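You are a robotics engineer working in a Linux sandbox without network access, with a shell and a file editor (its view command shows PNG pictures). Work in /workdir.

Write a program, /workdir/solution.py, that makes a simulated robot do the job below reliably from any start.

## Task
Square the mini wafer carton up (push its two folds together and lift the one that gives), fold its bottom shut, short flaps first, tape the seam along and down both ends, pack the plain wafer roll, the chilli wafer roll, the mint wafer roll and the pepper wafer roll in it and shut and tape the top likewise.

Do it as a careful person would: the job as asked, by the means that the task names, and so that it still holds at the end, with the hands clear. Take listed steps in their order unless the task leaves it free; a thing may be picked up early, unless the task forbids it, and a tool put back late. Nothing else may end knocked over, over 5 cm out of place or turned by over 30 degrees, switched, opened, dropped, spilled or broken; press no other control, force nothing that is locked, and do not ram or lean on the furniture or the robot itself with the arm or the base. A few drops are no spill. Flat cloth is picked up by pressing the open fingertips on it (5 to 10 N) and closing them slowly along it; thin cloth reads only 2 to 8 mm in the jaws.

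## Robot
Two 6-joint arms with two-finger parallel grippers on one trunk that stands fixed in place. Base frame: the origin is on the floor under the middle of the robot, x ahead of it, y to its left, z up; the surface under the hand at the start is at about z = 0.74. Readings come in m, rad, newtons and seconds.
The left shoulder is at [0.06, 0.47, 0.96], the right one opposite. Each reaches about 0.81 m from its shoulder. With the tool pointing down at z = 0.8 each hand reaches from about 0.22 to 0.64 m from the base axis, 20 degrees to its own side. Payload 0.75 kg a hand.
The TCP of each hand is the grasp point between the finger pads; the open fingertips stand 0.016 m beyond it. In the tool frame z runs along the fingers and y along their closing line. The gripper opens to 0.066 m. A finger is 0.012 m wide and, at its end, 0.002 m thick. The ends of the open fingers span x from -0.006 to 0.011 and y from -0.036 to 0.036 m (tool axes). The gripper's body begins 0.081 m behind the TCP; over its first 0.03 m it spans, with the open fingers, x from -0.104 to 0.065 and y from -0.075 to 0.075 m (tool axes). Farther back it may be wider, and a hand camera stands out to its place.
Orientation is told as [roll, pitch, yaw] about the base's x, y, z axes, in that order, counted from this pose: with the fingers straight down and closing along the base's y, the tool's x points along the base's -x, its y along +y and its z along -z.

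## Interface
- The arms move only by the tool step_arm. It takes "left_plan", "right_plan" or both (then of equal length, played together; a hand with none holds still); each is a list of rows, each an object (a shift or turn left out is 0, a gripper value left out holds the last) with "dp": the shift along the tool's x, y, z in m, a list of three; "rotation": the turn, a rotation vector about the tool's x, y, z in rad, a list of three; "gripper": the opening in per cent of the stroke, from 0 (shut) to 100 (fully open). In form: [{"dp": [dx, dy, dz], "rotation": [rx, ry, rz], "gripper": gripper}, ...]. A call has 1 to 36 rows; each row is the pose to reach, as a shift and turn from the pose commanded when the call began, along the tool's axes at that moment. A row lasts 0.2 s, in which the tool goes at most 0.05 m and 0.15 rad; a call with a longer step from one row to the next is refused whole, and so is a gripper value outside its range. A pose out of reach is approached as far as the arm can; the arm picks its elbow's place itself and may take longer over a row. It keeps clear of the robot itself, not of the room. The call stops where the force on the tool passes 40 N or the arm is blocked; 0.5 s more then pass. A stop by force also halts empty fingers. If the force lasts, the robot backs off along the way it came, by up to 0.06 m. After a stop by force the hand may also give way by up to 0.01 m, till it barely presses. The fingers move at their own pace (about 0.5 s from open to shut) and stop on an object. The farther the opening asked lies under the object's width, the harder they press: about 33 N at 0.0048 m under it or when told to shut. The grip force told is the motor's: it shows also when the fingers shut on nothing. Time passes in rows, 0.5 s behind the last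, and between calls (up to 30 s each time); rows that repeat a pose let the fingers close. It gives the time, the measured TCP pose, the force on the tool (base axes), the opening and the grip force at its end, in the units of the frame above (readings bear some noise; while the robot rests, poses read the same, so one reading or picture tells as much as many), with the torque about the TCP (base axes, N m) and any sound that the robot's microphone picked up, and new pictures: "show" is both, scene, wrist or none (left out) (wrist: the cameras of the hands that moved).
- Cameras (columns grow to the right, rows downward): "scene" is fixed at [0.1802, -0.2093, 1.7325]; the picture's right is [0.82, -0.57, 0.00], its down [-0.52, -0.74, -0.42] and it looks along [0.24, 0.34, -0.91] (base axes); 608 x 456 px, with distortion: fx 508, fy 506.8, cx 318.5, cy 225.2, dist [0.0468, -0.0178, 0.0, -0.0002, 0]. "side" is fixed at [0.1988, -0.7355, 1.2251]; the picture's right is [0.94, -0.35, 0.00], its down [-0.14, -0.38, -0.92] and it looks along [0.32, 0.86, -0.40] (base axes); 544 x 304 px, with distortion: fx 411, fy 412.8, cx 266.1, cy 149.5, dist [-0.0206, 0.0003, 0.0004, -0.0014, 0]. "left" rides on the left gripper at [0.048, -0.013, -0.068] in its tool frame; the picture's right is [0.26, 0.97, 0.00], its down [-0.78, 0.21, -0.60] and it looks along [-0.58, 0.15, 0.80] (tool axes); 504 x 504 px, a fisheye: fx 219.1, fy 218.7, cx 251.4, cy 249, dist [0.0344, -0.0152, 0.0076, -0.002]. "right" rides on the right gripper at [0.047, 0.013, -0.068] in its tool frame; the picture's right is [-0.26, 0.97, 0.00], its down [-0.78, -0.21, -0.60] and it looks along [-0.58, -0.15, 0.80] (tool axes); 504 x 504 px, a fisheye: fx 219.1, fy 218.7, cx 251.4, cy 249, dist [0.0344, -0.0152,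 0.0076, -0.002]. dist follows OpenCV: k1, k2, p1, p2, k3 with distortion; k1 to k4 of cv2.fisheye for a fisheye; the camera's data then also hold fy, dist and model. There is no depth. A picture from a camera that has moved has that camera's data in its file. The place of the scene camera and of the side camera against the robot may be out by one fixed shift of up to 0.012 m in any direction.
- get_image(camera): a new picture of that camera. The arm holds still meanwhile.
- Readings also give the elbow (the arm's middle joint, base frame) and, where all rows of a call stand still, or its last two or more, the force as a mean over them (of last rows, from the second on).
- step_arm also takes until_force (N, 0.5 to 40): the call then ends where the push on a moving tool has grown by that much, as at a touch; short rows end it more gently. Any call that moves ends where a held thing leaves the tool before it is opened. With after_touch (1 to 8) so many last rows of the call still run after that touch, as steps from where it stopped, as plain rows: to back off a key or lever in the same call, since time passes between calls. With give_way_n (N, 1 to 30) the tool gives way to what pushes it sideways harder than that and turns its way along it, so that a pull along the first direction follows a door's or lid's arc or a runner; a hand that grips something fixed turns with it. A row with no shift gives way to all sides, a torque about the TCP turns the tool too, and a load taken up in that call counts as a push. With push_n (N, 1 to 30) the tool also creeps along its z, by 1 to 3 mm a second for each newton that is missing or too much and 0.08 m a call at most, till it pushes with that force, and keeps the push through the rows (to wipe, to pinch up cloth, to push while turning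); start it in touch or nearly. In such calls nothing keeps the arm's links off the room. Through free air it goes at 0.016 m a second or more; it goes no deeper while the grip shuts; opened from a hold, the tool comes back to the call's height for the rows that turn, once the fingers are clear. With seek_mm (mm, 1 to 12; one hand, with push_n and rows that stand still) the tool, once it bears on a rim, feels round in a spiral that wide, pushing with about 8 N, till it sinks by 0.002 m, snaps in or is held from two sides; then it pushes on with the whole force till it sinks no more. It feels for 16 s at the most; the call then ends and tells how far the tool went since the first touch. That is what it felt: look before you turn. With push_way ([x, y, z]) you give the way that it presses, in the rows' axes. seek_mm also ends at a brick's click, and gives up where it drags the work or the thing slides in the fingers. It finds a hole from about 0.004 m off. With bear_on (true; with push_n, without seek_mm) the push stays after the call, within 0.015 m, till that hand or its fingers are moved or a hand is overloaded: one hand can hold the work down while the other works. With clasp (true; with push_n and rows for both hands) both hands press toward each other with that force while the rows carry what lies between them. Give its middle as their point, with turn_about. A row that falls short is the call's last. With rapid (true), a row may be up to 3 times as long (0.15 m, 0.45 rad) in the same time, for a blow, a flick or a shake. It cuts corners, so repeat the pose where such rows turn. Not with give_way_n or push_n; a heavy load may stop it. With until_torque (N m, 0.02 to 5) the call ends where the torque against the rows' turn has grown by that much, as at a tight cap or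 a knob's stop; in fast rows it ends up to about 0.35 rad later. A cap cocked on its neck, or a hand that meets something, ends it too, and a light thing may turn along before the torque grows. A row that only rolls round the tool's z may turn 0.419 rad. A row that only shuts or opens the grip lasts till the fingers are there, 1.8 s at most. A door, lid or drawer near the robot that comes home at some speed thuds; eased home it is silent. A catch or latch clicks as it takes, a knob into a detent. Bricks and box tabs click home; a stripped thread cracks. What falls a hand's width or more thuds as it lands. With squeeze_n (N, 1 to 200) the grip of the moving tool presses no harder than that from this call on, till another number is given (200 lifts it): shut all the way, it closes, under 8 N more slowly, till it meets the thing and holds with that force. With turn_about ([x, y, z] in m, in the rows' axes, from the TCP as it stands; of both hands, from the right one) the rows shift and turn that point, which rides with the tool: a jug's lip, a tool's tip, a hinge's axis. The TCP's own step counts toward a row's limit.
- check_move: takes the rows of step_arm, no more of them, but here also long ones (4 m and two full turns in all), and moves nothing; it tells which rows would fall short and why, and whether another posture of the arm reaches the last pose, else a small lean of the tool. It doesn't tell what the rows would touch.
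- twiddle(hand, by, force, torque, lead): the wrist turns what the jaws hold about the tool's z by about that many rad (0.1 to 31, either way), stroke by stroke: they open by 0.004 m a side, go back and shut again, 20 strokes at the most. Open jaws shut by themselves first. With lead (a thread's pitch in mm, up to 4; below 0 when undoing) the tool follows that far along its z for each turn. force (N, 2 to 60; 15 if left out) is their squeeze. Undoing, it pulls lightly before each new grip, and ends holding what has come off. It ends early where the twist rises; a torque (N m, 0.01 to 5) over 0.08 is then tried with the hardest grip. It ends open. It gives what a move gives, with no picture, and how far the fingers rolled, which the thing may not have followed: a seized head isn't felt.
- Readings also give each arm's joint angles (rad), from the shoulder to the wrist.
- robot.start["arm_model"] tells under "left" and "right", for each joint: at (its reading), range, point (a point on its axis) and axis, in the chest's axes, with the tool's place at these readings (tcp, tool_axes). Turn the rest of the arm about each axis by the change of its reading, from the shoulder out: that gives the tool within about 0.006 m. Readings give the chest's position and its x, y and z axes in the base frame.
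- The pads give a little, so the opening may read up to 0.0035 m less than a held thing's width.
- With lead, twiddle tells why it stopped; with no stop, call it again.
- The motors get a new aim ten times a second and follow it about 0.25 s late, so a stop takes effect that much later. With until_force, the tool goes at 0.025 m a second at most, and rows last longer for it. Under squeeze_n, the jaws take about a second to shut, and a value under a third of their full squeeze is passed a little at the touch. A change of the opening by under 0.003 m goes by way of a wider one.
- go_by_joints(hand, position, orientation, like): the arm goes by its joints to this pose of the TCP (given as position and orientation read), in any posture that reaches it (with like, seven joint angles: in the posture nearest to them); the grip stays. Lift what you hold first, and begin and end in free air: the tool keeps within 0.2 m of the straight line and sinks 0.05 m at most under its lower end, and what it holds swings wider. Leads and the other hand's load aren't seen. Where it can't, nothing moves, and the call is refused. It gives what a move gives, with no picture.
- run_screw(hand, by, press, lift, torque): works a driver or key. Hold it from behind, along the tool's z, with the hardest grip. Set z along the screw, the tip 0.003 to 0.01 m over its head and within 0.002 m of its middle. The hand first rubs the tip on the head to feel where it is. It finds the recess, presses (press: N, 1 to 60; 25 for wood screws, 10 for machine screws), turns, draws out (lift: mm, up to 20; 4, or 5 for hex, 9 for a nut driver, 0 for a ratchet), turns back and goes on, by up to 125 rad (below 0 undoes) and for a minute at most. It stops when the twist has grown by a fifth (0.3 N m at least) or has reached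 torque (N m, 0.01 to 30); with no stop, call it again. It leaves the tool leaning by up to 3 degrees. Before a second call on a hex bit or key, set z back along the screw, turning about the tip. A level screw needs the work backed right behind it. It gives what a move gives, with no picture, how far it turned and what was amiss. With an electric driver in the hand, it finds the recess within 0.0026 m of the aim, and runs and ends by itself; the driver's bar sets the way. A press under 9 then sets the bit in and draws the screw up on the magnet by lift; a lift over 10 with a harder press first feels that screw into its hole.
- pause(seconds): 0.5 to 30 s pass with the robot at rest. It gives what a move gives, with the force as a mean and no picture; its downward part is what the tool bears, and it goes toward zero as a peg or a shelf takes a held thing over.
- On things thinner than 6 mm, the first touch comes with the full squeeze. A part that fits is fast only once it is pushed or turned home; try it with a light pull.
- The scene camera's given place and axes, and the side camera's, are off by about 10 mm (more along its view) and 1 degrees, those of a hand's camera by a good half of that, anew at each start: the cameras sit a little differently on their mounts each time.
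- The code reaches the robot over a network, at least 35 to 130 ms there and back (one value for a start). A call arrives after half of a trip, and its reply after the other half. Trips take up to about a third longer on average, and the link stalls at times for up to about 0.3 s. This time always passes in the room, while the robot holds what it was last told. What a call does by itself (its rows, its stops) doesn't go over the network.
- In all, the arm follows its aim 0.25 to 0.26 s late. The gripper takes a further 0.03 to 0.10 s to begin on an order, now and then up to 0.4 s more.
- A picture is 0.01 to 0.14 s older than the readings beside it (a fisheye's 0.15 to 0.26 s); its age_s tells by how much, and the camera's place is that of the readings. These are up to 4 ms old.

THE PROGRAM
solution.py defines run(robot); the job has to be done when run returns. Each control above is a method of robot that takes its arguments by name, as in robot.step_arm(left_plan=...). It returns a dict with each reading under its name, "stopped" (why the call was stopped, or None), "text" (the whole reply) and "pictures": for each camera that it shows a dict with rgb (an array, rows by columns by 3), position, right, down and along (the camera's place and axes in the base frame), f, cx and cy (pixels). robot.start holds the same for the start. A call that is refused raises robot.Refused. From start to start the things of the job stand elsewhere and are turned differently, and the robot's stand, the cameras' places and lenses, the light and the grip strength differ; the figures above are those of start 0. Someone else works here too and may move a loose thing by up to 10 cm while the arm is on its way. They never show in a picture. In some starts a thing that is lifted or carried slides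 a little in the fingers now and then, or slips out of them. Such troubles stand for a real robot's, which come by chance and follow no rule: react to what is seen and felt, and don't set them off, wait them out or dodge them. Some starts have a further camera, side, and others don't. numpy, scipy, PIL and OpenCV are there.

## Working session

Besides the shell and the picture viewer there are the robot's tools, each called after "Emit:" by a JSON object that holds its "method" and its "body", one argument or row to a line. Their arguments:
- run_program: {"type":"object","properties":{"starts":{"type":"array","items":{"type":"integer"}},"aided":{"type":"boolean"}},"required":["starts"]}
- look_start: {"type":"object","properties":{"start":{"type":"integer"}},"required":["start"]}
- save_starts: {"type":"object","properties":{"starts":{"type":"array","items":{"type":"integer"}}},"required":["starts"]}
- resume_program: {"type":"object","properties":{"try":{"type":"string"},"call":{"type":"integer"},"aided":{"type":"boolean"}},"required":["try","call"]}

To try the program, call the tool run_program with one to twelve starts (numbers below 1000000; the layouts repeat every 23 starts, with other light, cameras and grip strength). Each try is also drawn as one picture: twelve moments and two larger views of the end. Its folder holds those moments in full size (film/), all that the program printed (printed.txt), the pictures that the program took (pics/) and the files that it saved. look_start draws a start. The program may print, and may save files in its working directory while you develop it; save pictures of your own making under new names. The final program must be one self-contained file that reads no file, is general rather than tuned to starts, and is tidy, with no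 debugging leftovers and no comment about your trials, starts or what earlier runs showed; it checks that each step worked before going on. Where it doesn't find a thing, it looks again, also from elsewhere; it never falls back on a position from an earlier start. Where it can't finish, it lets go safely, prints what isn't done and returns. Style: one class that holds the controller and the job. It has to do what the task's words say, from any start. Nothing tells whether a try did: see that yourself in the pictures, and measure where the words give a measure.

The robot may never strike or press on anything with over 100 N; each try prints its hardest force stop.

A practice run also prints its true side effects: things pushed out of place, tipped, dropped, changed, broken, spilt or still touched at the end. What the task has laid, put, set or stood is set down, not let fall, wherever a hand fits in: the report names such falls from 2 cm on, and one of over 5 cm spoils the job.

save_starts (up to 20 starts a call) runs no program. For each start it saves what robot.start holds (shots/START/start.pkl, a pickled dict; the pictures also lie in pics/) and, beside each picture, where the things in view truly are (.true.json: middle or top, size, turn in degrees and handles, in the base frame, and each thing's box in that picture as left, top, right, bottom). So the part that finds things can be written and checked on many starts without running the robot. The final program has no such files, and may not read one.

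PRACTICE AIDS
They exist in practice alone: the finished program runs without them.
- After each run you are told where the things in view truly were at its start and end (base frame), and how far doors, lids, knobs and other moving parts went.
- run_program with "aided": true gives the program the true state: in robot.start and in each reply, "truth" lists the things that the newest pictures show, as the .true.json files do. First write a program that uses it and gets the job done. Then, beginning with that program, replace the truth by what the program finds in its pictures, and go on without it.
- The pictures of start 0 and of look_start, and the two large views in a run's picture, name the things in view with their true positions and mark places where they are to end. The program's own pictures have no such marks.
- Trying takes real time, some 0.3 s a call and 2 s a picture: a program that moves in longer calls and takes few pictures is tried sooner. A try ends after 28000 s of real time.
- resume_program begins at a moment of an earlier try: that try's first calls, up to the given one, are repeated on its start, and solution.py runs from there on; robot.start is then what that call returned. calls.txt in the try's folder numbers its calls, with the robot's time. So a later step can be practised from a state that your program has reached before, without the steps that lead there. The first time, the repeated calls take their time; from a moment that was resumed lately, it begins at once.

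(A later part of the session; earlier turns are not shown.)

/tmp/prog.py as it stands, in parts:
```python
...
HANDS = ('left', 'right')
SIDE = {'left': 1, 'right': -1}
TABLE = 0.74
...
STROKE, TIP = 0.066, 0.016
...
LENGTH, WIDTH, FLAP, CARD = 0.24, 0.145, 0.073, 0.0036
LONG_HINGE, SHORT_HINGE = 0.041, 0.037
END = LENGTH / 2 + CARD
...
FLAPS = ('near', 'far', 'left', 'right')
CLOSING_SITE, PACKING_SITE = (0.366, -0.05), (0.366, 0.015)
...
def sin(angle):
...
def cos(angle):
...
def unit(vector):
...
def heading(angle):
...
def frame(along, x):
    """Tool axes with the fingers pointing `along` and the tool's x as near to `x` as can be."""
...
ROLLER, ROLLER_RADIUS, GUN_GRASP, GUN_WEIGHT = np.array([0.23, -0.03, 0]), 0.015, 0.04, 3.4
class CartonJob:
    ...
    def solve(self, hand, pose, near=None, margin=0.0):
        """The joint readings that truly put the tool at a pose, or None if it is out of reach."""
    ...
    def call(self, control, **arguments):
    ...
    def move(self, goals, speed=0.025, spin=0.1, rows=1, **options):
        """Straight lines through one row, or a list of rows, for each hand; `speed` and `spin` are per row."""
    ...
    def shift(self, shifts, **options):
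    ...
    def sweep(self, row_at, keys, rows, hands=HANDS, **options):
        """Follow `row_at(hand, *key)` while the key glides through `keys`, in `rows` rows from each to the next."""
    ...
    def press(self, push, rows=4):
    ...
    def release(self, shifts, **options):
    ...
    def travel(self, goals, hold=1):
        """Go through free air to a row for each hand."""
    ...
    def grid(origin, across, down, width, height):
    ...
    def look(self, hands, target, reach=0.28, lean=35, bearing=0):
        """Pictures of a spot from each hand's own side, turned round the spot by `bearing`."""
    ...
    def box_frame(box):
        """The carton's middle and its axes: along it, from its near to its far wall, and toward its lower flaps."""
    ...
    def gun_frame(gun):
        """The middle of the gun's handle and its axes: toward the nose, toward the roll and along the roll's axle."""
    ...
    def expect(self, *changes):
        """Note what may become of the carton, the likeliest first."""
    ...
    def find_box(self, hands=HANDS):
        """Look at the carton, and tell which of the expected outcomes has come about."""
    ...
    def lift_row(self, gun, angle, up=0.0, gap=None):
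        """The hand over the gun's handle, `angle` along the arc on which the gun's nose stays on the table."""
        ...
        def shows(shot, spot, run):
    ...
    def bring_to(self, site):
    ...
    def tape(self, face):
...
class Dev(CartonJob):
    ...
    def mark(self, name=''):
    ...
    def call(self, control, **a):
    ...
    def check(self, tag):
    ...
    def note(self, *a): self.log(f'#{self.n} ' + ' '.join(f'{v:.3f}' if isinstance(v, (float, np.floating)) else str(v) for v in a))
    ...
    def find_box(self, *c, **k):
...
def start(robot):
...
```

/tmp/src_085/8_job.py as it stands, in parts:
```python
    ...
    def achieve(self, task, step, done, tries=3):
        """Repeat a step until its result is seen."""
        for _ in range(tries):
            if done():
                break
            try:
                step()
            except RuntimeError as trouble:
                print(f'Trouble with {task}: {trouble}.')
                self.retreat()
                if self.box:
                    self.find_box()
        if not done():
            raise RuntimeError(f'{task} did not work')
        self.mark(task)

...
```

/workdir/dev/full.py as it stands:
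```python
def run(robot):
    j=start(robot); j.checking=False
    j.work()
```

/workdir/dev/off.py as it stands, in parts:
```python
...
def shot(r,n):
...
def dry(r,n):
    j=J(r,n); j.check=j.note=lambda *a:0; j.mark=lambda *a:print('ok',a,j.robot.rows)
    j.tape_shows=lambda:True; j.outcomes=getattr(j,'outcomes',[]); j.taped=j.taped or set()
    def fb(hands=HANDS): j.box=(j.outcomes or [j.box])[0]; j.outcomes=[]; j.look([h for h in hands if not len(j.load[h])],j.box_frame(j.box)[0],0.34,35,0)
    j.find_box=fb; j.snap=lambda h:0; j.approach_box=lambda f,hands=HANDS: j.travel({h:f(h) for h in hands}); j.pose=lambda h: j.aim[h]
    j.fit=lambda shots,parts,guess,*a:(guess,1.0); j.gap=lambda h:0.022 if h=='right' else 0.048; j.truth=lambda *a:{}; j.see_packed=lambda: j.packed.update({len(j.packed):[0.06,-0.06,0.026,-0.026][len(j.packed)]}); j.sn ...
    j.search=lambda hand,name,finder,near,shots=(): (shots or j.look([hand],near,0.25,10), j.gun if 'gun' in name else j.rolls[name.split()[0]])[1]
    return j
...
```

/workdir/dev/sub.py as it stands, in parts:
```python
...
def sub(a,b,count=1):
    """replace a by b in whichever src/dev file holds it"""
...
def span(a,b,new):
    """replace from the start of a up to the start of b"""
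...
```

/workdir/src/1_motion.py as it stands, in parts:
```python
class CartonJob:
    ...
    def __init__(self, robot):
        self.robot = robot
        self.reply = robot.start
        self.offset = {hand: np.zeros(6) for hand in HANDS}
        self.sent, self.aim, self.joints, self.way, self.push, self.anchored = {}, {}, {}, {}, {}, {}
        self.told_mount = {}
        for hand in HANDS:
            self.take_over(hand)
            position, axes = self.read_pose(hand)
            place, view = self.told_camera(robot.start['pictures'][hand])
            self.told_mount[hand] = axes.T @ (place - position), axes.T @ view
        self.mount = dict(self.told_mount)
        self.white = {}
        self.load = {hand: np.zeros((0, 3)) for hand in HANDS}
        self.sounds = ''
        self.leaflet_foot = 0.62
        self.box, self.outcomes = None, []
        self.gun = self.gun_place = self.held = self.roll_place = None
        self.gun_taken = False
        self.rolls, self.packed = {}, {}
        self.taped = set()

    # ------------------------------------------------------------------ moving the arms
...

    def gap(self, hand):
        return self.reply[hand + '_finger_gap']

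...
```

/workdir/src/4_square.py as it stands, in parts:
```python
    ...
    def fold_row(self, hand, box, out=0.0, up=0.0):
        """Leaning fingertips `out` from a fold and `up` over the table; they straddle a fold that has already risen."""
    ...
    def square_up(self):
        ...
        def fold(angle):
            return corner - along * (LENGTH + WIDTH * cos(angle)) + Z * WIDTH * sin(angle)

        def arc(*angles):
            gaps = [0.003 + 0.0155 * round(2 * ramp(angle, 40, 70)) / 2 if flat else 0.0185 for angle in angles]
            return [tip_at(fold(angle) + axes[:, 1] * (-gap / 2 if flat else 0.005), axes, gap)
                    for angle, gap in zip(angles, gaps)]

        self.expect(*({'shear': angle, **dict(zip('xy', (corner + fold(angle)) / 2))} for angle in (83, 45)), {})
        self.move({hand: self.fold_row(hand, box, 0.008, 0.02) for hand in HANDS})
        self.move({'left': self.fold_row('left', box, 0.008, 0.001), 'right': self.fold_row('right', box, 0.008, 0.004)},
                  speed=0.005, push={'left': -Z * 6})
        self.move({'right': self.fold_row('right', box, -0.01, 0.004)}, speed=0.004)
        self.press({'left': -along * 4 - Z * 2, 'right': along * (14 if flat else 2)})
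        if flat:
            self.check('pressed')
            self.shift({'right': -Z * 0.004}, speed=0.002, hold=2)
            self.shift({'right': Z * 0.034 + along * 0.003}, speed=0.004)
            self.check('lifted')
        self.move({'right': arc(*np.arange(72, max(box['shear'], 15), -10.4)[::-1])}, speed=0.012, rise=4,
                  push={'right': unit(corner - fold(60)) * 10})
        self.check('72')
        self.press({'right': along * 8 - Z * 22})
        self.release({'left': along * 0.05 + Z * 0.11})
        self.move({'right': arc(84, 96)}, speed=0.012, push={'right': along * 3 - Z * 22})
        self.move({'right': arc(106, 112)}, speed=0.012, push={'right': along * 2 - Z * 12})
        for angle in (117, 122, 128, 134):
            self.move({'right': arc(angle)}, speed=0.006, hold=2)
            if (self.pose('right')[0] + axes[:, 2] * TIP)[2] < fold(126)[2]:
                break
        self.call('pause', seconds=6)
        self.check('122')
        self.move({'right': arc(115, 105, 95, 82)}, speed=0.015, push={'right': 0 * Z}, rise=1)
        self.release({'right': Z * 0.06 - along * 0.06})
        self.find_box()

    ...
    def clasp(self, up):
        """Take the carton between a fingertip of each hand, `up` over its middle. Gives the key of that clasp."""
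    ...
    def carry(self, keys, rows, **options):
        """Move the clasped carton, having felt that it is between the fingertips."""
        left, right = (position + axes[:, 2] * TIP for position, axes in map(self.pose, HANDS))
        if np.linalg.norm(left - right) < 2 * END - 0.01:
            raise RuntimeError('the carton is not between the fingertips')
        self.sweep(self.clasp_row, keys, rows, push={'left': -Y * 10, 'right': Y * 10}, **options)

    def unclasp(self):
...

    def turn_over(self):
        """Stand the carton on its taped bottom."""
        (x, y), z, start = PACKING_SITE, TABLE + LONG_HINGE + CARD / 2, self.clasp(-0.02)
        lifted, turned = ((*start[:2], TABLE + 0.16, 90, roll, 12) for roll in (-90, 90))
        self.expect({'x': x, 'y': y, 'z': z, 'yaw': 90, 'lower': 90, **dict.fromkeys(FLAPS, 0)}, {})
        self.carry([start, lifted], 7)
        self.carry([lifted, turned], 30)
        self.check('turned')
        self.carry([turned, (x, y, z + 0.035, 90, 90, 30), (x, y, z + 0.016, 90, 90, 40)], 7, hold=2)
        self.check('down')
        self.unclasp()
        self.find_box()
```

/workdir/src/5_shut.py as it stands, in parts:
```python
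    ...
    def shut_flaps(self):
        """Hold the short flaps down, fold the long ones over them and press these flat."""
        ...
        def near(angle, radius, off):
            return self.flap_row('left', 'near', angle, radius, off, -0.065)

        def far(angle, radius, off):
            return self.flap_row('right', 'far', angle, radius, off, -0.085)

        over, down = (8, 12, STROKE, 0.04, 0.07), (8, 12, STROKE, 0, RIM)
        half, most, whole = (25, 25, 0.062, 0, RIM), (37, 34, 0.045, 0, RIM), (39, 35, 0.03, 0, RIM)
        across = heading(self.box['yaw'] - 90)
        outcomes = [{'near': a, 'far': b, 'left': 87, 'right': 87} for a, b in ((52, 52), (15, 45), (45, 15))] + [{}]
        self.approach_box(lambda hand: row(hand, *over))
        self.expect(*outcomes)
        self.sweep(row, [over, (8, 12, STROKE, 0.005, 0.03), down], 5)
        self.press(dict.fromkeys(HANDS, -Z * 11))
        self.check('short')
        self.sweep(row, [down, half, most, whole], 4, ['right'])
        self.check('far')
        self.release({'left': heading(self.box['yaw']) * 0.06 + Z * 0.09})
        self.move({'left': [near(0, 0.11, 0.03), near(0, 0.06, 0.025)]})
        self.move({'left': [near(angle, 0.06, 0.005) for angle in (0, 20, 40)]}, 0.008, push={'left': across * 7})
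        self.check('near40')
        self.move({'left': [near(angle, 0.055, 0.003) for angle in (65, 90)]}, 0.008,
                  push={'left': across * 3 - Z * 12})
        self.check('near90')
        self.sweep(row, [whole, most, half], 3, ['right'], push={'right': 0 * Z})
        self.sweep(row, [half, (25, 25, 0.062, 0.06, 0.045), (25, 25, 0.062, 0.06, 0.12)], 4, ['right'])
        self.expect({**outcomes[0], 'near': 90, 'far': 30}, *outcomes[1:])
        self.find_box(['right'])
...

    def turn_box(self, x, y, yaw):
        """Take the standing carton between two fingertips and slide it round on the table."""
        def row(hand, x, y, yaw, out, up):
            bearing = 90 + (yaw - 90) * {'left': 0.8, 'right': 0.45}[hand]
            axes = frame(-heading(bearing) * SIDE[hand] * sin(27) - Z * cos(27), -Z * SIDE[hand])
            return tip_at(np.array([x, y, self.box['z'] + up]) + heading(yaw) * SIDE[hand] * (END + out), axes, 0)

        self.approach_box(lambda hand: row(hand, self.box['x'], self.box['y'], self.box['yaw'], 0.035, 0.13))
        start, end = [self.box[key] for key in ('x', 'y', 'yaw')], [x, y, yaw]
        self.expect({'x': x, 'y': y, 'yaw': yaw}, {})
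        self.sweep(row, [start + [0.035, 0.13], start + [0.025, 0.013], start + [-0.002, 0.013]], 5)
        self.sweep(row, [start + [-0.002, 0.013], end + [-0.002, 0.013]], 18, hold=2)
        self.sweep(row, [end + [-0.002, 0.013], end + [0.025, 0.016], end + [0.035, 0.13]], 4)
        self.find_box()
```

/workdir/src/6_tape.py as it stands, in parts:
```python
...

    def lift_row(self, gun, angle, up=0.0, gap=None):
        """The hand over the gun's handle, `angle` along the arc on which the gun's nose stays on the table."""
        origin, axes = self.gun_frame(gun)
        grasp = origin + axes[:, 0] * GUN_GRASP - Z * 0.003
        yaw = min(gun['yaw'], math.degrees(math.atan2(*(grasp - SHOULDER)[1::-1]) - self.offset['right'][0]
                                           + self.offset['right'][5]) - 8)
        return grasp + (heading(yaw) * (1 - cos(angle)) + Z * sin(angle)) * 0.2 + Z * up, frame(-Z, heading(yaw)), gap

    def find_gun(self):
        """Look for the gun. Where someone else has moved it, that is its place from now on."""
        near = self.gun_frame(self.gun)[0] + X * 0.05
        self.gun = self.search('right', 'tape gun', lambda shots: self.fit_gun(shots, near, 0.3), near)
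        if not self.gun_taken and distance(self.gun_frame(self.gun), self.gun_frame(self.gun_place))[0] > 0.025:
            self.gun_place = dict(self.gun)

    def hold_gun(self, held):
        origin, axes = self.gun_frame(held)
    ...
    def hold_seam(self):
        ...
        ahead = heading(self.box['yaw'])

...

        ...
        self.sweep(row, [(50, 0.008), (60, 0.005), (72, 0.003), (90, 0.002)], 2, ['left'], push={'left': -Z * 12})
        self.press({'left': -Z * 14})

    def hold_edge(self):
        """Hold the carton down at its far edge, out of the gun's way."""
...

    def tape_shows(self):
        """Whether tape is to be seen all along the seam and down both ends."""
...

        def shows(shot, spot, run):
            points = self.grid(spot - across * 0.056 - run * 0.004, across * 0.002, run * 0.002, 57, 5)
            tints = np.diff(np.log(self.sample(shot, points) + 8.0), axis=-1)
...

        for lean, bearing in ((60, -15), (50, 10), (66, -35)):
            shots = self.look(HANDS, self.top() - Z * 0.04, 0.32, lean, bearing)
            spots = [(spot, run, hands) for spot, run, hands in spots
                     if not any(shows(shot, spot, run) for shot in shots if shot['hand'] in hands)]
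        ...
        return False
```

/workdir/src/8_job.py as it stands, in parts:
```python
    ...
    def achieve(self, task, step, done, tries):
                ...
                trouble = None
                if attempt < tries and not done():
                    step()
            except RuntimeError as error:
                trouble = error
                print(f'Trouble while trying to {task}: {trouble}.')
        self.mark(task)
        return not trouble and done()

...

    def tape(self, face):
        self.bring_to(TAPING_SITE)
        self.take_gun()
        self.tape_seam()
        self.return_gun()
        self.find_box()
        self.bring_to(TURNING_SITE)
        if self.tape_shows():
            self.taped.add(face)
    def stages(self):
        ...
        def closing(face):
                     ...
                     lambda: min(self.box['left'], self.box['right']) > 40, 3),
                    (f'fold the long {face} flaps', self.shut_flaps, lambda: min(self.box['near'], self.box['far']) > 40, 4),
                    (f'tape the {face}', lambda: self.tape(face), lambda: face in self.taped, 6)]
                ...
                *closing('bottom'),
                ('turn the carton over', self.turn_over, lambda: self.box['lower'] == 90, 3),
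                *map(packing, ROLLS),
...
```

```bash
cd /workdir; cat dev/harness.py; cat dev/x.py; ls runs/089_start3 | head -50; cat runs/089_start3/printed.txt | head -40; cat runs/088_start3/notes.txt | cut -c1-220 | head -70
```

```text
# ---- development harness (not part of the final program)
import pickle, base64, sys, zlib, time, traceback
np.set_printoptions(precision=4, suppress=True, linewidth=170)
fmt = lambda v, k=0: ','.join(f'{a:.{k}f}' for a in np.ravel(v))
class Dev(CartonJob):
    n = 0; verbose = False; T = {}
    def state(self): return {k: v for k, v in self.__dict__.items() if k not in ('robot', 'reply', 'verbose', 'checking')}
    def mark(self, name=''):
        self.lastreply = {k: v for k, v in self.reply.items() if k not in ('pictures', 'truth')}
        pickle.dump(self.state(), open(f'state_{self.n}.pkl', 'wb'))
        if name: self.log(f'== {name} #{self.n} t={self.reply["time"]:.0f}')
    def call(self, control, **a):
        CartonJob.call(self, control, **a); self.n += 1
        self.moved = [h for h in HANDS if h + '_plan' in a]
    def play(self, tracks, **o):
        s0 = len(self.sounds); f = sys._getframe(1)
        while f.f_code.co_name in ('move', 'shift', 'sweep', 'grip', 'play', 'press', 'release', 'roll_tape'): f = f.f_back
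        who = f.f_code.co_name
        try: CartonJob.play(self, tracks, **o)
        finally:
            L = self.reply; t = f'#{self.n} {who}'
            for h in tracks:
                p, R = self.pose(h); t += f" |{h[0]} {fmt((p+R[:,2]*TIP)*1000)} e={fmt((p-self.aim[h][0])*1000)} F={fmt(L.get(h+'_mean force', L[h+'_wrist_force']))} g={self.gap(h)*1000:.0f}/{L[h+'_finger_force']:.0f}"
            t += ' ' + self.sounds[s0:][:120] + (' STOP ' + L['stopped'][:70] if L['stopped'] else '')
            open('moves.txt', 'a').write(t + '\n'); self.mark()
            if L['stopped'] or (self.verbose and who != 'travel'): print(t)
    def seen(self, r):
        L = r.get('truth', []); L = L['things'] if isinstance(L, dict) else L
        return {t['name'].replace('mini wafer carton', 'C'): t for t in L}
    def snap(self, hand):
        robot = self.robot; me = self
        class Tap:
            def get_image(s, camera):
                r = robot.get_image(camera=camera); me.T = {**me.T, **me.seen(r)}; me.fresh = me.seen(r); return r
        self.robot = Tap()
        try: shot = CartonJob.snap(self, hand)
        finally: self.robot = robot
        self.n += 1; shot['n'] = self.n; shot['T'] = self.fresh
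        pickle.dump({**shot, 'rgb': cv2.imencode('.png', shot['rgb'])[1]}, open(f'shot_{self.n}.pkl', 'wb')); self.mark()
        return shot
    def describe(self, T):
        a = lambda n: f"{T[n]['now']:.0f}" if n in T else '?'
        o = 'wall ' + next((a(k) for k in ('C left wall', 'C right wall', 'C back wall') if k in T), '?')
        for e in ('bottom', 'top'): o += f" {e[:3]} " + '/'.join(a(f'C {w} {e} flap') for w in ('front', 'back', 'left', 'right'))
        for p, q in (('C', 'C back wall'), ('C left wall', 'C right wall')):
            if p in T and q in T: o += f" c={fmt((np.array(T[p]['centre'])+T[q]['centre'])*500)}"; break
        if 'C' in T: o += f" yaw {T['C']['yaw']:.0f} tilt {T['C']['tilt']}"
        return o
    def truth(self, tag='', cams=('scene', 'side')):
        T = {}
        for c in cams:
            if c in self.cams: T.update(self.seen(self.robot.get_image(camera=c))); self.n += 1
        self.mark(); print(f'#{self.n} {tag}', self.describe(T), self.roller(T)); return T
    def roller(self, T):
        if not getattr(self, 'held', None) or 'red tape gun' not in T: return ''
        t = T['red tape gun']; p, R = self.pose('right'); o, G = self.gun_frame(self.held); u = heading(self.box['yaw']); B = np.array([u, np.cross(Z, u), Z])
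        H = np.array(t['handles'][0]); d = np.array(t['centre']) - H; c = R @ G[:, 2]; d0 = unit(d); n = unit(np.cross(c, d0)); a = d0 * cos(10.3) - n * sin(10.3); b = d0 * sin(10.3) + n * cos(10.3)
        return f"roller {fmt(B @ (H + 0.23 * a - 0.03 * b - self.top()) * 1000)} est {fmt(B @ (p + R @ (o + G @ ROLLER) - self.top()) * 1000)} g={self.gap('right')*1000:.1f}/{self.reply['right_finger_force']:.0f}" 
    checking = True
    def check(self, tag):
        if self.checking: self.truth(tag)
    def log(self, t):
        open('notes.txt', 'a').write(t + '\n')
        if self.checking: print(t)
    def note(self, *a): self.log(f'#{self.n} ' + ' '.join(f'{v:.3f}' if isinstance(v, (float, np.floating)) else str(v) for v in a))
    def fit(self, *a, **k):
        r = CartonJob.fit(self, *a, **k); self.fits = getattr(self, 'fits', [])[-30:] + [r[1]]; return r
    def find_box(self, *c, **k):
        self.T = {}; self.fits = []
        try: CartonJob.find_box(self, *c, **k)
        finally:
            b = self.box; self.mark(); self.log(f"#{self.n} box {fmt([b['x']*1000,b['y']*1000])} yaw {b['yaw']:.0f} roll {b['roll']} sh {b['shear']:.0f} fl {fmt([b[f] for f in FLAPS])} fit {fmt(self.fits[:4],2)} || {self.describe(self.T)}")
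def start(robot):
    if not BLOB:
        j = Dev(robot); j.cams = list(robot.start['pictures']); return j
    j = Dev.__new__(Dev); j.robot = robot; j.__dict__.update(pickle.loads(zlib.decompress(base64.b64decode(BLOB))))
    j.outcomes = getattr(j, 'outcomes', []); j.gun_taken = getattr(j, 'gun_taken', False); j.taped = j.taped or set()
    j.reply = {**getattr(j, 'lastreply', {}), **robot.start}
    return j
def go_on(j, first, count=99):
    """run the stages from the one whose name holds `first`"""
    stages = j.stages(); k = next(k for k, s in enumerate(stages) if first in s[0]); j.stages = lambda: stages[k:k + count]
    Dev.state = lambda self: {k: v for k, v in self.__dict__.items() if k not in ('robot', 'reply', 'verbose', 'checking', 'stages')}
    j.work()
def run(robot):
    j=start(robot); box=j.box; along=heading(box['yaw'])
    def wall():
        T=j.seen(robot.get_image(camera='scene')); j.n+=1
        return next(T[k]['now'] for k in ('C left wall','C right wall') if k in T), T['C back wall']['centre'][2]
    def st(h): p,R=j.pose(h); return fmt((p+R[:,2]*TIP)*1000,1)+' F'+fmt(j.reply[h+'_wrist_force'])
    try:
        for up,down,force in ((0.004,0.004,14),(0.004,0,14),(0.006,0,14),(0.008,0,14),(0.010,0,14),(0.002,0,14),(0.004,0.004,20),(0.006,0,20),(0.006,0.003,14)):
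            j.move({'right': j.fold_row('right', box, 0.008, up)}, speed=0.005, push={'right':0*Z}, rise=1)
            j.move({'right': j.fold_row('right', box, -0.01, up)}, speed=0.004)
            j.press({'left': -along * 4 - Z * 2, 'right': along * force}); a=st('right')
            if down: j.shift({'right': -Z * down}, speed=0.002, hold=2)
            b=st('right')
            j.shift({'right': Z * 0.016}, speed=0.004,hold=2)
            print(up,down,force,a,'|',b,'|',st('right'),'| L',st('left'),wall())
            j.shift({'right': -Z * 0.012}, speed=0.004,push={'right':along*3})
    except RuntimeError as e: print('FAILED',e)
calls.txt
film
film.png
moves.txt
pics
printed.txt
solution.py
state_100.pkl
state_101.pkl
state_103.pkl
state_104.pkl
state_105.pkl
state_106.pkl
state_107.pkl
state_108.pkl
state_110.pkl
state_54.pkl
state_55.pkl
state_56.pkl
state_57.pkl
state_58.pkl
state_60.pkl
state_61.pkl
state_62.pkl
state_63.pkl
state_64.pkl
state_66.pkl
state_67.pkl
state_68.pkl
state_69.pkl
state_70.pkl
state_72.pkl
state_73.pkl
state_74.pkl
state_75.pkl
state_76.pkl
state_78.pkl
state_79.pkl
state_80.pkl
state_81.pkl
state_82.pkl
state_84.pkl
state_85.pkl
state_86.pkl
state_87.pkl
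state_88.pkl
state_90.pkl
state_91.pkl
state_92.pkl
state_93.pkl
0.004 0.004 14 366.6,-271.1,746.8 F-1,-12,1 | 365.8,-270.9,744.7 F-2,-16,8 | 365.0,-270.8,759.4 F4,-10,-3 | L 316.5,114.3,741.7 F-11,21,20 (2.0, 0.761)
0.004 0 14 367.3,-274.4,745.9 F-1,-15,1 | 367.3,-274.4,745.9 F-1,-15,1 | 368.0,-273.7,764.0 F3,-12,-3 | L 319.9,110.7,741.4 F-5,11,12 (2.0, 0.763)
0.006 0 14 367.2,-274.9,748.5 F-1,-17,3 | 367.2,-274.9,748.5 F-1,-17,3 | 366.0,-273.4,766.3 F3,-11,-2 | L 320.8,110.7,741.6 F-4,8,10 (9.1, 0.769)
0.008 0 14 367.4,-275.1,749.7 F-1,-15,2 | 367.4,-275.1,749.7 F-1,-15,2 | 367.7,-272.7,768.4 F2,-13,-2 | L 320.5,111.0,740.7 F-4,9,11 (9.4, 0.769)
0.01 0 14 366.1,-271.5,752.5 F-1,-12,1 | 366.1,-271.5,752.5 F-1,-12,1 | 365.9,-270.1,770.5 F1,-10,-2 | L 320.8,109.6,741.3 F-2,7,9 (9.2, 0.769)
0.002 0 14 367.8,-275.2,743.5 F0,-16,2 | 367.8,-275.2,743.5 F0,-16,2 | 368.3,-273.8,761.6 F3,-14,-3 | L 321.1,110.4,741.2 F-4,9,10 (2.0, 0.763)
0.004 0.004 20 365.8,-273.5,746.3 F0,-22,1 | 366.2,-273.2,745.0 F0,-25,8 | 365.9,-272.4,759.8 F3,-19,-2 | L 321.2,111.6,740.7 F-4,12,12 (2.0, 0.761)
0.006 0 20 364.4,-273.5,747.6 F-0,-20,0 | 364.4,-273.5,747.6 F-0,-20,0 | 366.9,-271.6,766.8 F4,-18,-1 | L 321.2,111.6,740.7 F-3,11,12 (9.9, 0.77)
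0.006 0.003 14 367.3,-274.7,747.9 F1,-16,1 | 367.3,-274.5,746.6 F-2,-19,7 | 367.2,-273.1,763.7 F5,-13,-2 | L 320.5,111.0,740.7 F-4,9,11 (8.4, 0.767)
#38 box 476,-18 yaw 85 roll 0 sh 2 fl 0,0,0,0 fit 0.99 || wall 2 bot 0/0/0/-0 top 0/0/0/-0 c=475,-17,746
== find the things #38 t=96
#41 approach 0.002 1.000
#48 box 343,-92 yaw 97 roll 0 sh 2 fl 0,0,0,0 fit 0.97,0.17 || wall 2 bot ?/0/0/0 top 0/?/0/-0 c=342,-91,746 yaw -83 tilt 0
#51 approach 0.000 0.966
#69 box 357,-81 yaw 101 roll 0 sh 2 fl 0,0,0,0 fit 0.24,0.99,0.99 || wall 2 bot ?/0/0/-0 top ?/0/0/0 c=357,-78,746 yaw -79 tilt 0
#72 approach 0.000 0.975
#79 box 341,-95 yaw 96 roll 0 sh 2 fl 0,0,0,0 fit 0.99,0.99 || wall 2 bot ?/0/0/0 top ?/0/0/0 c=340,-94,746 yaw -84 tilt 0
#82 approach 0.001 0.923
#100 box 348,-44 yaw 99 roll 0 sh 4 fl 0,0,0,0 fit 0.23,0.97,0.95 || wall 3 bot 0/0/-0/0 top -0/0/1/0 c=349,-43,748
#103 approach 0.003 0.984
#110 box 339,-96 yaw 95 roll 0 sh 4 fl 0,0,0,0 fit 0.91,0.91 || wall 2 bot ?/0/-0/0 top ?/0/0/0 c=338,-96,746 yaw -85 tilt 0
#113 approach 0.003 0.785
#131 box 335,-32 yaw 95 roll 0 sh 88 fl 0,0,0,0 fit 0.73,0.74,0.15 || wall 87 bot 0/0/-0/0 top ?/0/0/0 c=334,-30,816 yaw -85 tilt 0
#134 approach 0.002 0.841
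#144 box 369,-49 yaw 90 roll 90 sh 87 fl 0,0,0,0 fit 0.73,0.22 || wall 87 bot 0/0/-0/0 top ?/0/0/0 c=368,-48,854 yaw -90 tilt 90
== square the carton up #144 t=268
#147 approach 0.001 0.858
#153 box 371,-51 yaw 89 roll 90 sh 89 fl 0,0,56,56 fit 0.87,0.73,0.73,0.62 || wall 88 bot 0/0/58/58 top ?/0/0/0 c=370,-50,854 yaw -91 tilt 90
== fold the short bottom flaps #153 t=283
#156 approach 0.002 0.859
#167 box 371,-51 yaw 89 roll 90 sh 88 fl 90,30,87,87 fit 0.72,0.70,0.71,0.33 || wall 88 bot 90/32/90/90 top 2/-1/?/0 c=370,-50,854 yaw -91 tilt 90
#175 box 371,-52 yaw 88 roll 90 sh 89 fl 54,50,87,87 fit 0.73,0.74,0.74,0.71 || wall 89 bot 52/52/87/87 top ?/-1/0/0 c=370,-51,854 yaw -92 tilt 90
== fold the long bottom flaps #175 t=340
#178 approach 0.002 0.861
#184 box 382,-95 yaw 143 roll 90 sh 90 fl 51,51,87,87 fit 0.81,0.17 || wall 90 bot 52/52/87/87 top 1/?/?/0 c=382,-94,854 yaw -36 tilt 90
#195 box 382,-96 yaw 143 roll 90 sh 89 fl 51,51,87,87 fit 0.75 || wall 90 bot 52/52/87/87 top 1/-1/?/0 c=382,-94,854 yaw -36 tilt 90
#206 box 382,-96 yaw 143 roll 90 sh 89 fl 51,51,87,87 fit 0.77 || wall 90 bot 52/52/87/87 top 1/?/?/0 c=382,-94,854 yaw -36 tilt 90
#217 box 382,-96 yaw 143 roll 90 sh 89 fl 51,51,87,87 fit 0.76 || wall 90 bot 52/52/87/87 top 1/?/?/0 c=382,-94,854 yaw -36 tilt 90
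#228 box 382,-96 yaw 143 roll 90 sh 89 fl 51,51,87,87 fit 0.78 || wall 90 bot 52/52/87/87 top 1/-1/?/0 c=382,-94,854 yaw -36 tilt 90
#239 box 382,-95 yaw 143 roll 90 sh 90 fl 51,51,87,87 fit 0.79 || wall 90 bot 52/52/87/87 top 1/?/?/0 c=382,-94,854 yaw -36 tilt 90
#250 box 382,-95 yaw 143 roll 90 sh 90 fl 51,51,87,87 fit 0.79 || wall 90 bot 52/52/87/87 top 1/?/?/0 c=382,-94,854 yaw -36 tilt 90
== tape the bottom #250 t=444
```

```bash
cd /workdir; grep -h "hold_seam" runs/08[5-8]*/moves.txt runs/07[3-9]*/moves.txt | awk 'NR%3==0' | cut -c1-120 | head -30; for s in 3 0 5 6; do echo start $s; grep shut_flaps runs/088_start$s/moves.txt | head -13 | cut -c1-170; done
```

```text
#137 hold_seam |l 349,-68,913 e=-3,-1,14 F=-5,1,35 g=39/17 
#212 hold_seam |l 349,-67,913 e=-5,-1,14 F=-8,4,36 g=39/20 
#137 hold_seam |l 348,-68,898 e=-3,1,-0 F=-1,2,22 g=35/5 
#159 hold_seam |l 346,-67,900 e=-4,1,1 F=-3,4,24 g=34/3 
#234 hold_seam |l 343,-72,900 e=-5,0,1 F=-2,0,24 g=34/4 
#308 hold_seam |l 344,-71,900 e=-4,-0,1 F=-2,-1,25 g=34/5 
#148 hold_seam |l 346,-68,899 e=-3,2,1 F=-1,2,21 g=34/4 
#139 hold_seam |l 348,-68,900 e=-3,1,1 F=0,-2,25 g=35/5 
#162 hold_seam |l 337,-78,908 e=-12,-6,9 F=-4,1,27 g=38/15 
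#273 hold_seam |l 346,-80,944 e=-3,-2,4 F=-0,-1,5 g=59/0 
#379 hold_seam |l 348,-75,938 e=-3,-2,-2 F=-1,-1,2 g=59/0 
#461 hold_seam |l 346,-72,943 e=-4,-2,3 F=-0,-1,5 g=59/0 
#367 hold_seam |l 348,-71,866 e=-2,-2,-2 F=1,-0,2 g=59/0 
start 3
#157 shut_flaps |l 342,36,885 e=-0,-1,4 F=0,0,6 g=0/26 |r 432,-133,899 e=-0,1,5 F=0,-1,8 g=66/0 
#158 shut_flaps |l 343,35,885 e=-0,-1,4 F=-1,1,25 g=0/26 |r 433,-133,898 e=0,-0,4 F=3,1,19 g=65/0 
#159 shut_flaps |r 407,-131,907 e=4,-1,5 F=5,4,19 g=29/0 
#160 shut_flaps |l 343,97,968 e=-1,0,-2 F=3,-3,-1 g=0/26 
#161 shut_flaps |l 269,-113,955 e=-1,0,0 F=-1,-1,2 g=0/26 
#162 shut_flaps |l 335,-113,951 e=5,1,7 F=-7,4,3 g=0/25 
#163 shut_flaps |l 354,-110,907 e=4,4,9 F=-3,5,21 g=0/26 
#164 shut_flaps |r 426,-130,915 e=5,-2,6 F=-4,-5,8 g=62/0 
#165 shut_flaps |r 419,-191,1025 e=-1,-2,-1 F=-0,1,-2 g=62/0 
#169 shut_flaps |r 429,-142,952 e=-1,-2,-1 F=1,0,1 g=0/26 
#170 shut_flaps |r 392,-143,897 e=4,-4,-2 F=4,-4,16 g=0/26 
#172 shut_flaps |l 352,-114,998 e=2,0,0 F=-0,-1,-3 g=0/26 |r 388,-139,998 e=-1,-0,-1 F=-0,-1,-2 g=0/26 
start 0
#95 shut_flaps |l 342,40,885 e=-1,-1,4 F=0,-1,5 g=0/26 |r 432,-131,898 e=1,0,4 F=1,-2,8 g=66/0 
#96 shut_flaps |l 342,40,884 e=-2,-1,3 F=-2,-2,22 g=0/26 |r 432,-132,898 e=2,-0,4 F=4,1,19 g=64/0 
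#97 shut_flaps |r 404,-129,905 e=1,-1,3 F=5,3,17 g=28/0 
#98 shut_flaps |l 344,102,969 e=-1,0,-2 F=3,-2,-1 g=0/26 
#99 shut_flaps |l 268,-105,953 e=-1,1,-2 F=-0,-1,2 g=0/25 
#100 shut_flaps |l 336,-108,951 e=7,1,7 F=-5,1,4 g=0/26 
#101 shut_flaps |l 353,-102,897 e=4,7,-1 F=-4,4,20 g=0/25 
#102 shut_flaps |r 421,-126,914 e=2,-0,6 F=-4,-4,7 g=62/0 
#103 shut_flaps |r 419,-188,1025 e=2,-2,-1 F=1,-0,-2 g=62/0 
#107 shut_flaps |r 426,-138,950 e=-0,-1,-2 F=0,-0,2 g=0/25 
#108 shut_flaps |r 388,-139,896 e=4,-4,-3 F=4,-4,17 g=0/25 
#110 shut_flaps |l 352,-108,997 e=3,1,-1 F=1,0,-1 g=0/26 |r 386,-137,999 e=1,-1,0 F=-0,0,-3 g=0/25 
start 5
#95 shut_flaps |l 343,42,885 e=-1,-1,4 F=1,-1,5 g=0/21 |r 434,-127,896 e=1,1,3 F=-0,-0,8 g=66/0 
#96 shut_flaps |l 342,42,882 e=-2,-1,1 F=-0,0,21 g=0/21 |r 434,-128,895 e=1,0,1 F=5,3,19 g=64/0 
#97 shut_flaps |r 409,-127,905 e=4,-2,3 F=4,2,21 g=29/0 
#98 shut_flaps |l 342,103,970 e=-2,0,-0 F=2,-2,-1 g=0/21 
#99 shut_flaps |l 270,-105,952 e=-1,1,-3 F=0,-0,1 g=0/21 
#100 shut_flaps |l 339,-106,952 e=7,1,8 F=-6,4,3 g=0/21 
#101 shut_flaps |l 370,-100,921 e=17,7,22 F=0,8,34 g=0/21 
#102 shut_flaps |r 423,-124,913 e=2,-0,4 F=-4,-3,6 g=62/0 
#103 shut_flaps |r 420,-184,1026 e=-1,-0,-1 F=-1,0,-2 g=62/0 
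#107 shut_flaps |r 422,-136,950 e=-1,-1,-3 F=1,0,2 g=0/21 
#108 shut_flaps |r 394,-134,920 e=12,-1,21 F=8,-6,35 g=0/21 
#110 shut_flaps |l 355,-106,999 e=4,1,1 F=0,1,-2 g=0/21 |r 382,-134,1000 e=0,-0,1 F=-0,0,-2 g=0/21 
#117 shut_flaps |l 337,45,883 e=-1,-1,2 F=-0,1,6 g=0/20 |r 398,-135,897 e=0,2,3 F=0,-1,7 g=66/0 
start 6
#95 shut_flaps |l 343,36,886 e=-1,-2,5 F=-0,2,7 g=0/15 |r 431,-133,900 e=-1,-0,6 F=-2,-4,11 g=65/0 
#96 shut_flaps |l 344,36,886 e=1,-1,5 F=1,-0,22 g=0/15 |r 432,-134,899 e=0,-1,5 F=1,-3,22 g=64/0 
#97 shut_flaps |r 406,-131,907 e=2,-1,6 F=4,1,24 g=29/0 
#98 shut_flaps |l 345,99,969 e=0,2,-1 F=3,-3,-1 g=0/15 
#99 shut_flaps |l 270,-112,952 e=-0,0,-3 F=0,-1,2 g=0/15 
#100 shut_flaps |l 336,-112,951 e=6,1,7 F=-7,3,3 g=0/15 
#101 shut_flaps |l 353,-112,916 e=3,1,18 F=-5,7,26 g=0/15 
#102 shut_flaps |r 425,-129,917 e=4,-1,8 F=-3,-4,7 g=61/0 
#103 shut_flaps |r 419,-189,1025 e=0,-1,-2 F=0,1,-2 g=62/0 
```

```bash
cd /workdir; cat > /tmp/e.py <<'EOF'
from sub import *
sub('''    def gap(self, hand):
''','''    def tip(self, hand):
        position, axes = self.pose(hand)
        return position + axes[:, 2] * TIP

    def gap(self, hand):
''')
sub('''        self.taped = set()
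''','''        self.long_flaps_set = False
        self.taped = set()
        self.squarings = 0
''')
span('''        self.expect(*({'shear': angle''','''        self.check('72')''','''        def spread():
            return np.linalg.norm(self.tip('left') - self.tip('right'))

        up = (0.0075, 0.0095, 0.0055)[self.squarings % 3] if flat else 0.004
        self.squarings += 1
        self.expect(*({'shear': angle, **dict(zip('xy', (corner + fold(angle)) / 2))} for angle in (83, 45)), {})
        self.move({hand: self.fold_row(hand, box, 0.008, 0.02) for hand in HANDS})
        self.move({'left': self.fold_row('left', box, 0.008, 0.001), 'right': self.fold_row('right', box, 0.008, up)},
                  speed=0.005, push={'left': -Z * 6})
        self.move({'right': self.fold_row('right', box, -0.01, up)}, speed=0.004)
        self.press({'left': -along * 4 - Z * 2, 'right': along * (14 if flat else 2)})
        if flat:
            self.check('pressed')
            before = spread()
            self.shift({'right': Z * 0.028 + along * 0.003}, speed=0.004)
            self.move({'right': arc(21, 30)}, speed=0.008, push={'right': unit(corner - fold(30)) * 12}, hold=2)
            self.note('spread', before - spread())
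            self.check('lifted')
            if spread() > before - 0.005:
                self.move({'right': self.fold_row('right', box, -0.005, up)}, speed=0.008, push={'right': along * 6})
                raise RuntimeError('the fold does not give')
        self.move({'right': arc(*np.arange(72, 35 if flat else box['shear'], -10.4)[::-1])}, speed=0.012, rise=4,
                  push={'right': unit(corner - fold(60)) * 10})
''')
sub('''            if (self.pose('right')[0] + axes[:, 2] * TIP)[2] < fold(126)[2]:''','''            if self.tip('right')[2] < fold(126)[2]:''')
sub('''        left, right = (position + axes[:, 2] * TIP for position, axes in map(self.pose, HANDS))
        if np.linalg.norm(left - right) < 2 * END - 0.01:''','''        if np.linalg.norm(self.tip('left') - self.tip('right')) < 2 * END - 0.01:''')
span('''    def turn_over(self):''',None,'''    def turn_over(self):
        """Stand the carton on its taped bottom. The ends of the tape show whether it has gone round."""
        (x, y), z, start = PACKING_SITE, TABLE + LONG_HINGE + CARD / 2, self.clasp(-0.02)
        lifted, turned = ((*start[:2], TABLE + 0.16, 90, roll, 12) for roll in (-90, 90))
        self.carry([start, lifted], 7)
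        self.carry([lifted, turned], 30)
        self.check('turned')
        self.carry([turned, (x, y, z + 0.035, 90, 90, 30), (x, y, z + 0.016, 90, 90, 40)], 7, hold=2)
        self.check('down')
        self.unclasp()
        self.expect({'x': x, 'y': y, 'yaw': 90})
        self.find_box()
        self.see_way_up()

    def see_way_up(self):
        """Tell from the tape's ends on which face the carton stands; its outline is the same either way."""
        turned = {**self.box, 'z': TABLE + LONG_HINGE + CARD / 2, 'lower': 90, **dict.fromkeys(FLAPS, 0)}
        if self.tape_shows(self.tape_ends(TABLE + 0.025)):
            self.box, self.long_flaps_set = turned, False
            self.find_box()
        elif not self.tape_shows(self.tape_ends(self.top()[2] - 0.025)):
            raise RuntimeError('the carton stands on neither face')

''')
span('''        self.move({'left': [near(angle, 0.06, 0.005)''','''    def turn_box''','''        for angles, force in (((0, 15, 30), 5), ((45, 60), 7), ((78,), 8)):
            self.move({'left': [near(angle, 0.053, 0.004) for angle in angles]}, 0.008,
                      push={'left': (across * cos(angles[-1]) - Z * sin(angles[-1])) * force})
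            self.check(f'near{angles[-1]}')
        self.sweep(row, [whole, most, half], 3, ['right'], push={'right': 0 * Z})
        self.sweep(row, [half, (25, 25, 0.062, 0.06, 0.045), (25, 25, 0.062, 0.06, 0.12)], 4, ['right'])
        self.move({'left': near(90, 0.053, 0.003)}, 0.005, push={'left': -Z * 12})
        self.feel_shut('left')
        self.check('near90')
        self.travel({'right': far(25, 0.11, 0.03)})
        self.move({'right': far(25, 0.058, 0.012)})
        self.move({'right': [far(angle, 0.055, 0.004) for angle in (35, 50, 70, 90)]}, 0.008, push={'right': -Z * 9})
        self.feel_shut('right')
        self.check('both')
        self.call('pause', seconds=10)
        self.release(dict.fromkeys(HANDS, Z * 0.1))
        self.long_flaps_set = True
        self.find_box()

    def feel_shut(self, hand):
        """A fingertip that presses on a long flap has to come to rest level with the carton's top."""
        self.note('shut', hand, self.tip(hand)[2] - self.top()[2])
        if abs(self.tip(hand)[2] - self.top()[2]) > 0.008:
            self.long_flaps_set = False
            raise RuntimeError('a long flap does not lie flat')

''')
sub('''        outcomes = [{'near': a, 'far': b, 'left': 87, 'right': 87} for a, b in ((52, 52), (15, 45), (45, 15))] + [{}]
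''','')
sub('''        self.expect(*outcomes)
        self.sweep(row, [over''','''        self.expect({'near': 52, 'far': 52, 'left': 87, 'right': 87}, {'near': 20, 'far': 20})
        self.sweep(row, [over''')
sub('''        self.press({'left': -Z * 14})
''','''        self.press({'left': -Z * 14})
        self.feel_shut('left')
''')
span('''    def lift_row(self''','''    def find_gun''','''    def lift_row(self, gun, angle, up=0.0, gap=None):
        """The hand over the gun's handle, `angle` along the arc on which the gun's nose stays on the table.
        It is turned against the handle as far as the wrist's range asks."""
        origin, axes = self.gun_frame(gun)

        def pose(yaw, angle):
            arc = (heading(yaw) * (1 - cos(angle)) + Z * sin(angle)) * 0.2
            return origin + axes[:, 0] * GUN_GRASP + arc + Z * (up - 0.003), frame(-Z, heading(yaw))

        def in_range(yaw):
            first, last = (self.solve('right', pose(yaw, end), margin=0.04) for end in (0, 50))
            return first is not None and last is not None and abs(first[5] - last[5]) < 1

        return *pose(next(filter(in_range, gun['yaw'] - np.arange(30)), gun['yaw']), angle), gap

''')
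span('''    def tape_shows(self):''','''        def shows(shot''','''    def tape_ends(self, height):
        """A spot in the middle of each end wall: its place, the way the tape runs there and the hands that see it."""
        middle = np.array([self.box['x'], self.box['y'], height])
        return [(middle + heading(self.box['yaw']) * SIDE[hand] * END, Z, [hand]) for hand in HANDS]

    def tape_run(self):
        """Spots all along the seam and down both ends."""
        along, top = heading(self.box['yaw']), self.top()
        return ([(top + along * run, along, HANDS) for run in np.linspace(-0.108, 0.108, 9)]
                + self.tape_ends(top[2] - 0.018) + self.tape_ends(top[2] - 0.048))

    def tape_shows(self, spots):
        """Whether tape is to be seen at all these spots."""
        across = heading(self.box['yaw'] - 90)

''')
sub('''shots = self.look(HANDS, self.top() - Z * 0.04, 0.32, lean, bearing)''','''shots = self.look(HANDS, self.box_frame(self.box)[0], 0.32, lean, bearing)''')
sub('''        if self.tape_shows():''','''        if self.tape_shows(self.tape_run()):''')
sub('''    def tape(self, face):
''','''    def tape(self, face):
        if not self.long_flaps_set:
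            self.bring_to((*CLOSING_SITE, 90))
            self.shut_flaps()
''')
sub('''lambda: min(self.box['near'], self.box['far']) > 40, 4),''','''lambda: self.long_flaps_set, 4),''')
sub('''j.taped = j.taped or set()
    j.reply''','''j.taped = j.taped or set()
    j.squarings = getattr(j, 'squarings', 0); j.long_flaps_set = getattr(j, 'long_flaps_set', min(j.box['near'], j.box['far']) > 40 if j.box else False)
    j.reply''')
EOF
PYTHONPATH=dev python /tmp/e.py; sed -n '/def turn_over/,$p' src/4_square.py | tail -5; head -3 src/5_shut.py; cat runs/088_start0/notes.txt | cut -c1-200 | tail -22
```

```text
            self.box, self.long_flaps_set = turned, False
            self.find_box()
        elif not self.tape_shows(self.tape_ends(self.top()[2] - 0.025)):
            raise RuntimeError('the carton stands on neither face')


    # ------------------------------------------------------------------ shutting the flaps

#113 box 371,-49 yaw 86 roll 90 sh 89 fl 53,53,87,87 fit 0.78,0.78,0.78,0.73 || wall 90 bot 52/52/87/87 top ?/?/0/-0 c=377,-49,854 yaw -94 tilt 90
== fold the long bottom flaps #113 t=257
#116 approach 0.001 0.853
#122 box 383,-93 yaw 144 roll 90 sh 90 fl 51,53,87,87 fit 0.82,0.17 || wall 90 bot 52/52/87/87 top ?/-0/?/-0 c=388,-94,854 yaw -36 tilt 90
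#126 gun 0.001 0.934
#133 held 0.759 0.136 0.032 0.144 -49.584 0.565 179.532
#136 approach 0.002 0.837
#140 held 0.827 0.139 0.033 0.148 -49.630 0.579 179.329
#146 held 0.769 0.138 0.030 0.148 -49.960 0.181 179.772
#159 rips 6 0.007 [1, 1, 0, 1, 3, 3, 0, 1, 1] 11 snap 1 (0.21860000000000002, -0.005, 33)
#171 box 382,-94 yaw 143 roll 90 sh 90 fl 90,90,90,90 fit 0.74,0.73 || wall 90 bot 90/90/90/90 top ?/-0/?/-0 c=388,-94,854 yaw -37 tilt 90
#174 approach 0.001 0.720
#180 box 382,-38 yaw 91 roll 90 sh 90 fl 90,90,90,90 fit 0.71,0.13 || wall 90 bot 90/90/90/90 top ?/?/0/-0 c=388,-38,854 yaw -89 tilt 90
#183 bare []
== tape the bottom #183 t=426
#186 approach 0.002 0.767
#196 box 371,15 yaw 90 roll 90 sh 90 fl 90,90,90,90 fit 0.61,0.77 || wall 90 bot ?/?/90/90 top 1/-0/0/-0 c=376,14,782 yaw -90 tilt 90
#199 approach 0.001 0.640
#209 box 361,14 yaw 90 roll 90 sh 90 fl 90,90,90,90 fit 0.76,0.76 || wall 90 bot 90/90/90/90 top ?/-0/1/1 c=332,14,816 yaw -90 tilt 0
#212 approach 0.002 0.508
#222 box 369,15 yaw 90 roll 90 sh 91 fl 90,90,90,90 fit 0.64,0.76 || wall 90 bot 90/90/90/90 top 1/?/1/1 c=412,15,816 yaw -90 tilt 180
== turn the carton over #222 t=519
```

```bash
cd /workdir; cat > /tmp/e.py <<'EOF'
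from sub import *
span('''        self.expect({'x': x, 'y': y, 'yaw': 90})
        self.find_box()
        self.see_way_up()''',None,'''        self.find_box()

    def turned_over(self):
        """Tell from the tape's ends on which face the carton stands; its outline is the same either way."""
        if self.box['lower'] == 0:
            ends = self.find_tape(self.tape_ends(self.top()[2] - 0.025), self.tape_ends(TABLE + 0.025))
            if ends is None:
                raise RuntimeError('the carton stands on neither face')
            if ends == 1:
                self.box.update(z=TABLE + LONG_HINGE + CARD / 2, lower=90, **dict.fromkeys(FLAPS, 0))
                self.long_flaps_set = False
                self.find_box()
        return self.box['lower'] == 90

''')
sub('''        """Stand the carton on its taped bottom. The ends of the tape show whether it has gone round."""
        (x, y), z, start = PACKING_SITE, TABLE + LONG_HINGE + CARD / 2, self.clasp(-0.02)
        lifted, turned = ((*start[:2], TABLE + 0.16, 90, roll, 12) for roll in (-90, 90))
''','''        """Stand the carton on its taped bottom."""
        (x, y), z, start = PACKING_SITE, TABLE + LONG_HINGE + CARD / 2, self.clasp(-0.02)
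        lifted, turned = ((*start[:2], TABLE + 0.16, 90, roll, 12) for roll in (-90, 90))
        self.expect({'x': x, 'y': y, 'yaw': 90})
''')
span('''    def tape_shows(self, spots):''','''        def shows(shot''','''    def find_tape(self, *runs):
        """The number of the first run of spots that shows tape at every spot, or None."""
        across = heading(self.box['yaw'] - 90)

''')
span('''            spots = [(spot, run, hands) for spot, run, hands in spots''',None,'''            runs = [[(spot, way, hands) for spot, way, hands in run
                     if not any(shows(shot, spot, way) for shot in shots if shot['hand'] in hands)] for run in runs]
            self.note('bare', [[np.round((spot - self.top()) * 1000).tolist() for spot, *_ in run] for run in runs])
            if [] in runs:
                return runs.index([])
        return None

''')
sub('''        def shows(shot, spot, run):
            points = self.grid(spot - across * 0.056 - run * 0.004, across * 0.002, run * 0.002, 57, 5)''','''        def shows(shot, spot, way):
            points = self.grid(spot - across * 0.056 - way * 0.004, across * 0.002, way * 0.002, 57, 5)''')
sub('''        if self.tape_shows(self.tape_run()):''','''        if self.find_tape(self.tape_run()) is not None:''')
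sub('''self.turn_over, lambda: self.box['lower'] == 90, 3),''','''self.turn_over, self.turned_over, 3),''')
sub('''        self.mark(task)
        return not trouble and done()''','''        self.mark(task)
        return False''')
sub('''                if attempt < tries and not done():
                    step()
''','''                if done():
                    self.mark(task)
                    return True
                if attempt < tries:
                    step()
''')
sub("j.tape_shows=lambda:True;","j.find_tape=lambda *r:len(r)-1;")
EOF
PYTHONPATH=dev python /tmp/e.py; sed -n '/def achieve/,/def erect/p' src/8_job.py; python dev/b.py dev/full.py
```

```text
    def achieve(self, task, step, done, tries):
        """Repeat a step until its result is seen; after trouble, draw back and look at the carton again."""
        trouble = None
        for attempt in range(tries + 1):
            try:
                if trouble:
                    self.retreat()
                    if self.box:
                        self.find_box()
                trouble = None
                if done():
                    self.mark(task)
                    return True
                if attempt < tries:
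                    step()
            except RuntimeError as error:
                trouble = error
                print(f'Trouble while trying to {task}: {trouble}.')
        self.mark(task)
        return False

    def erect(self):
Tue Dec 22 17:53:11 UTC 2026
```

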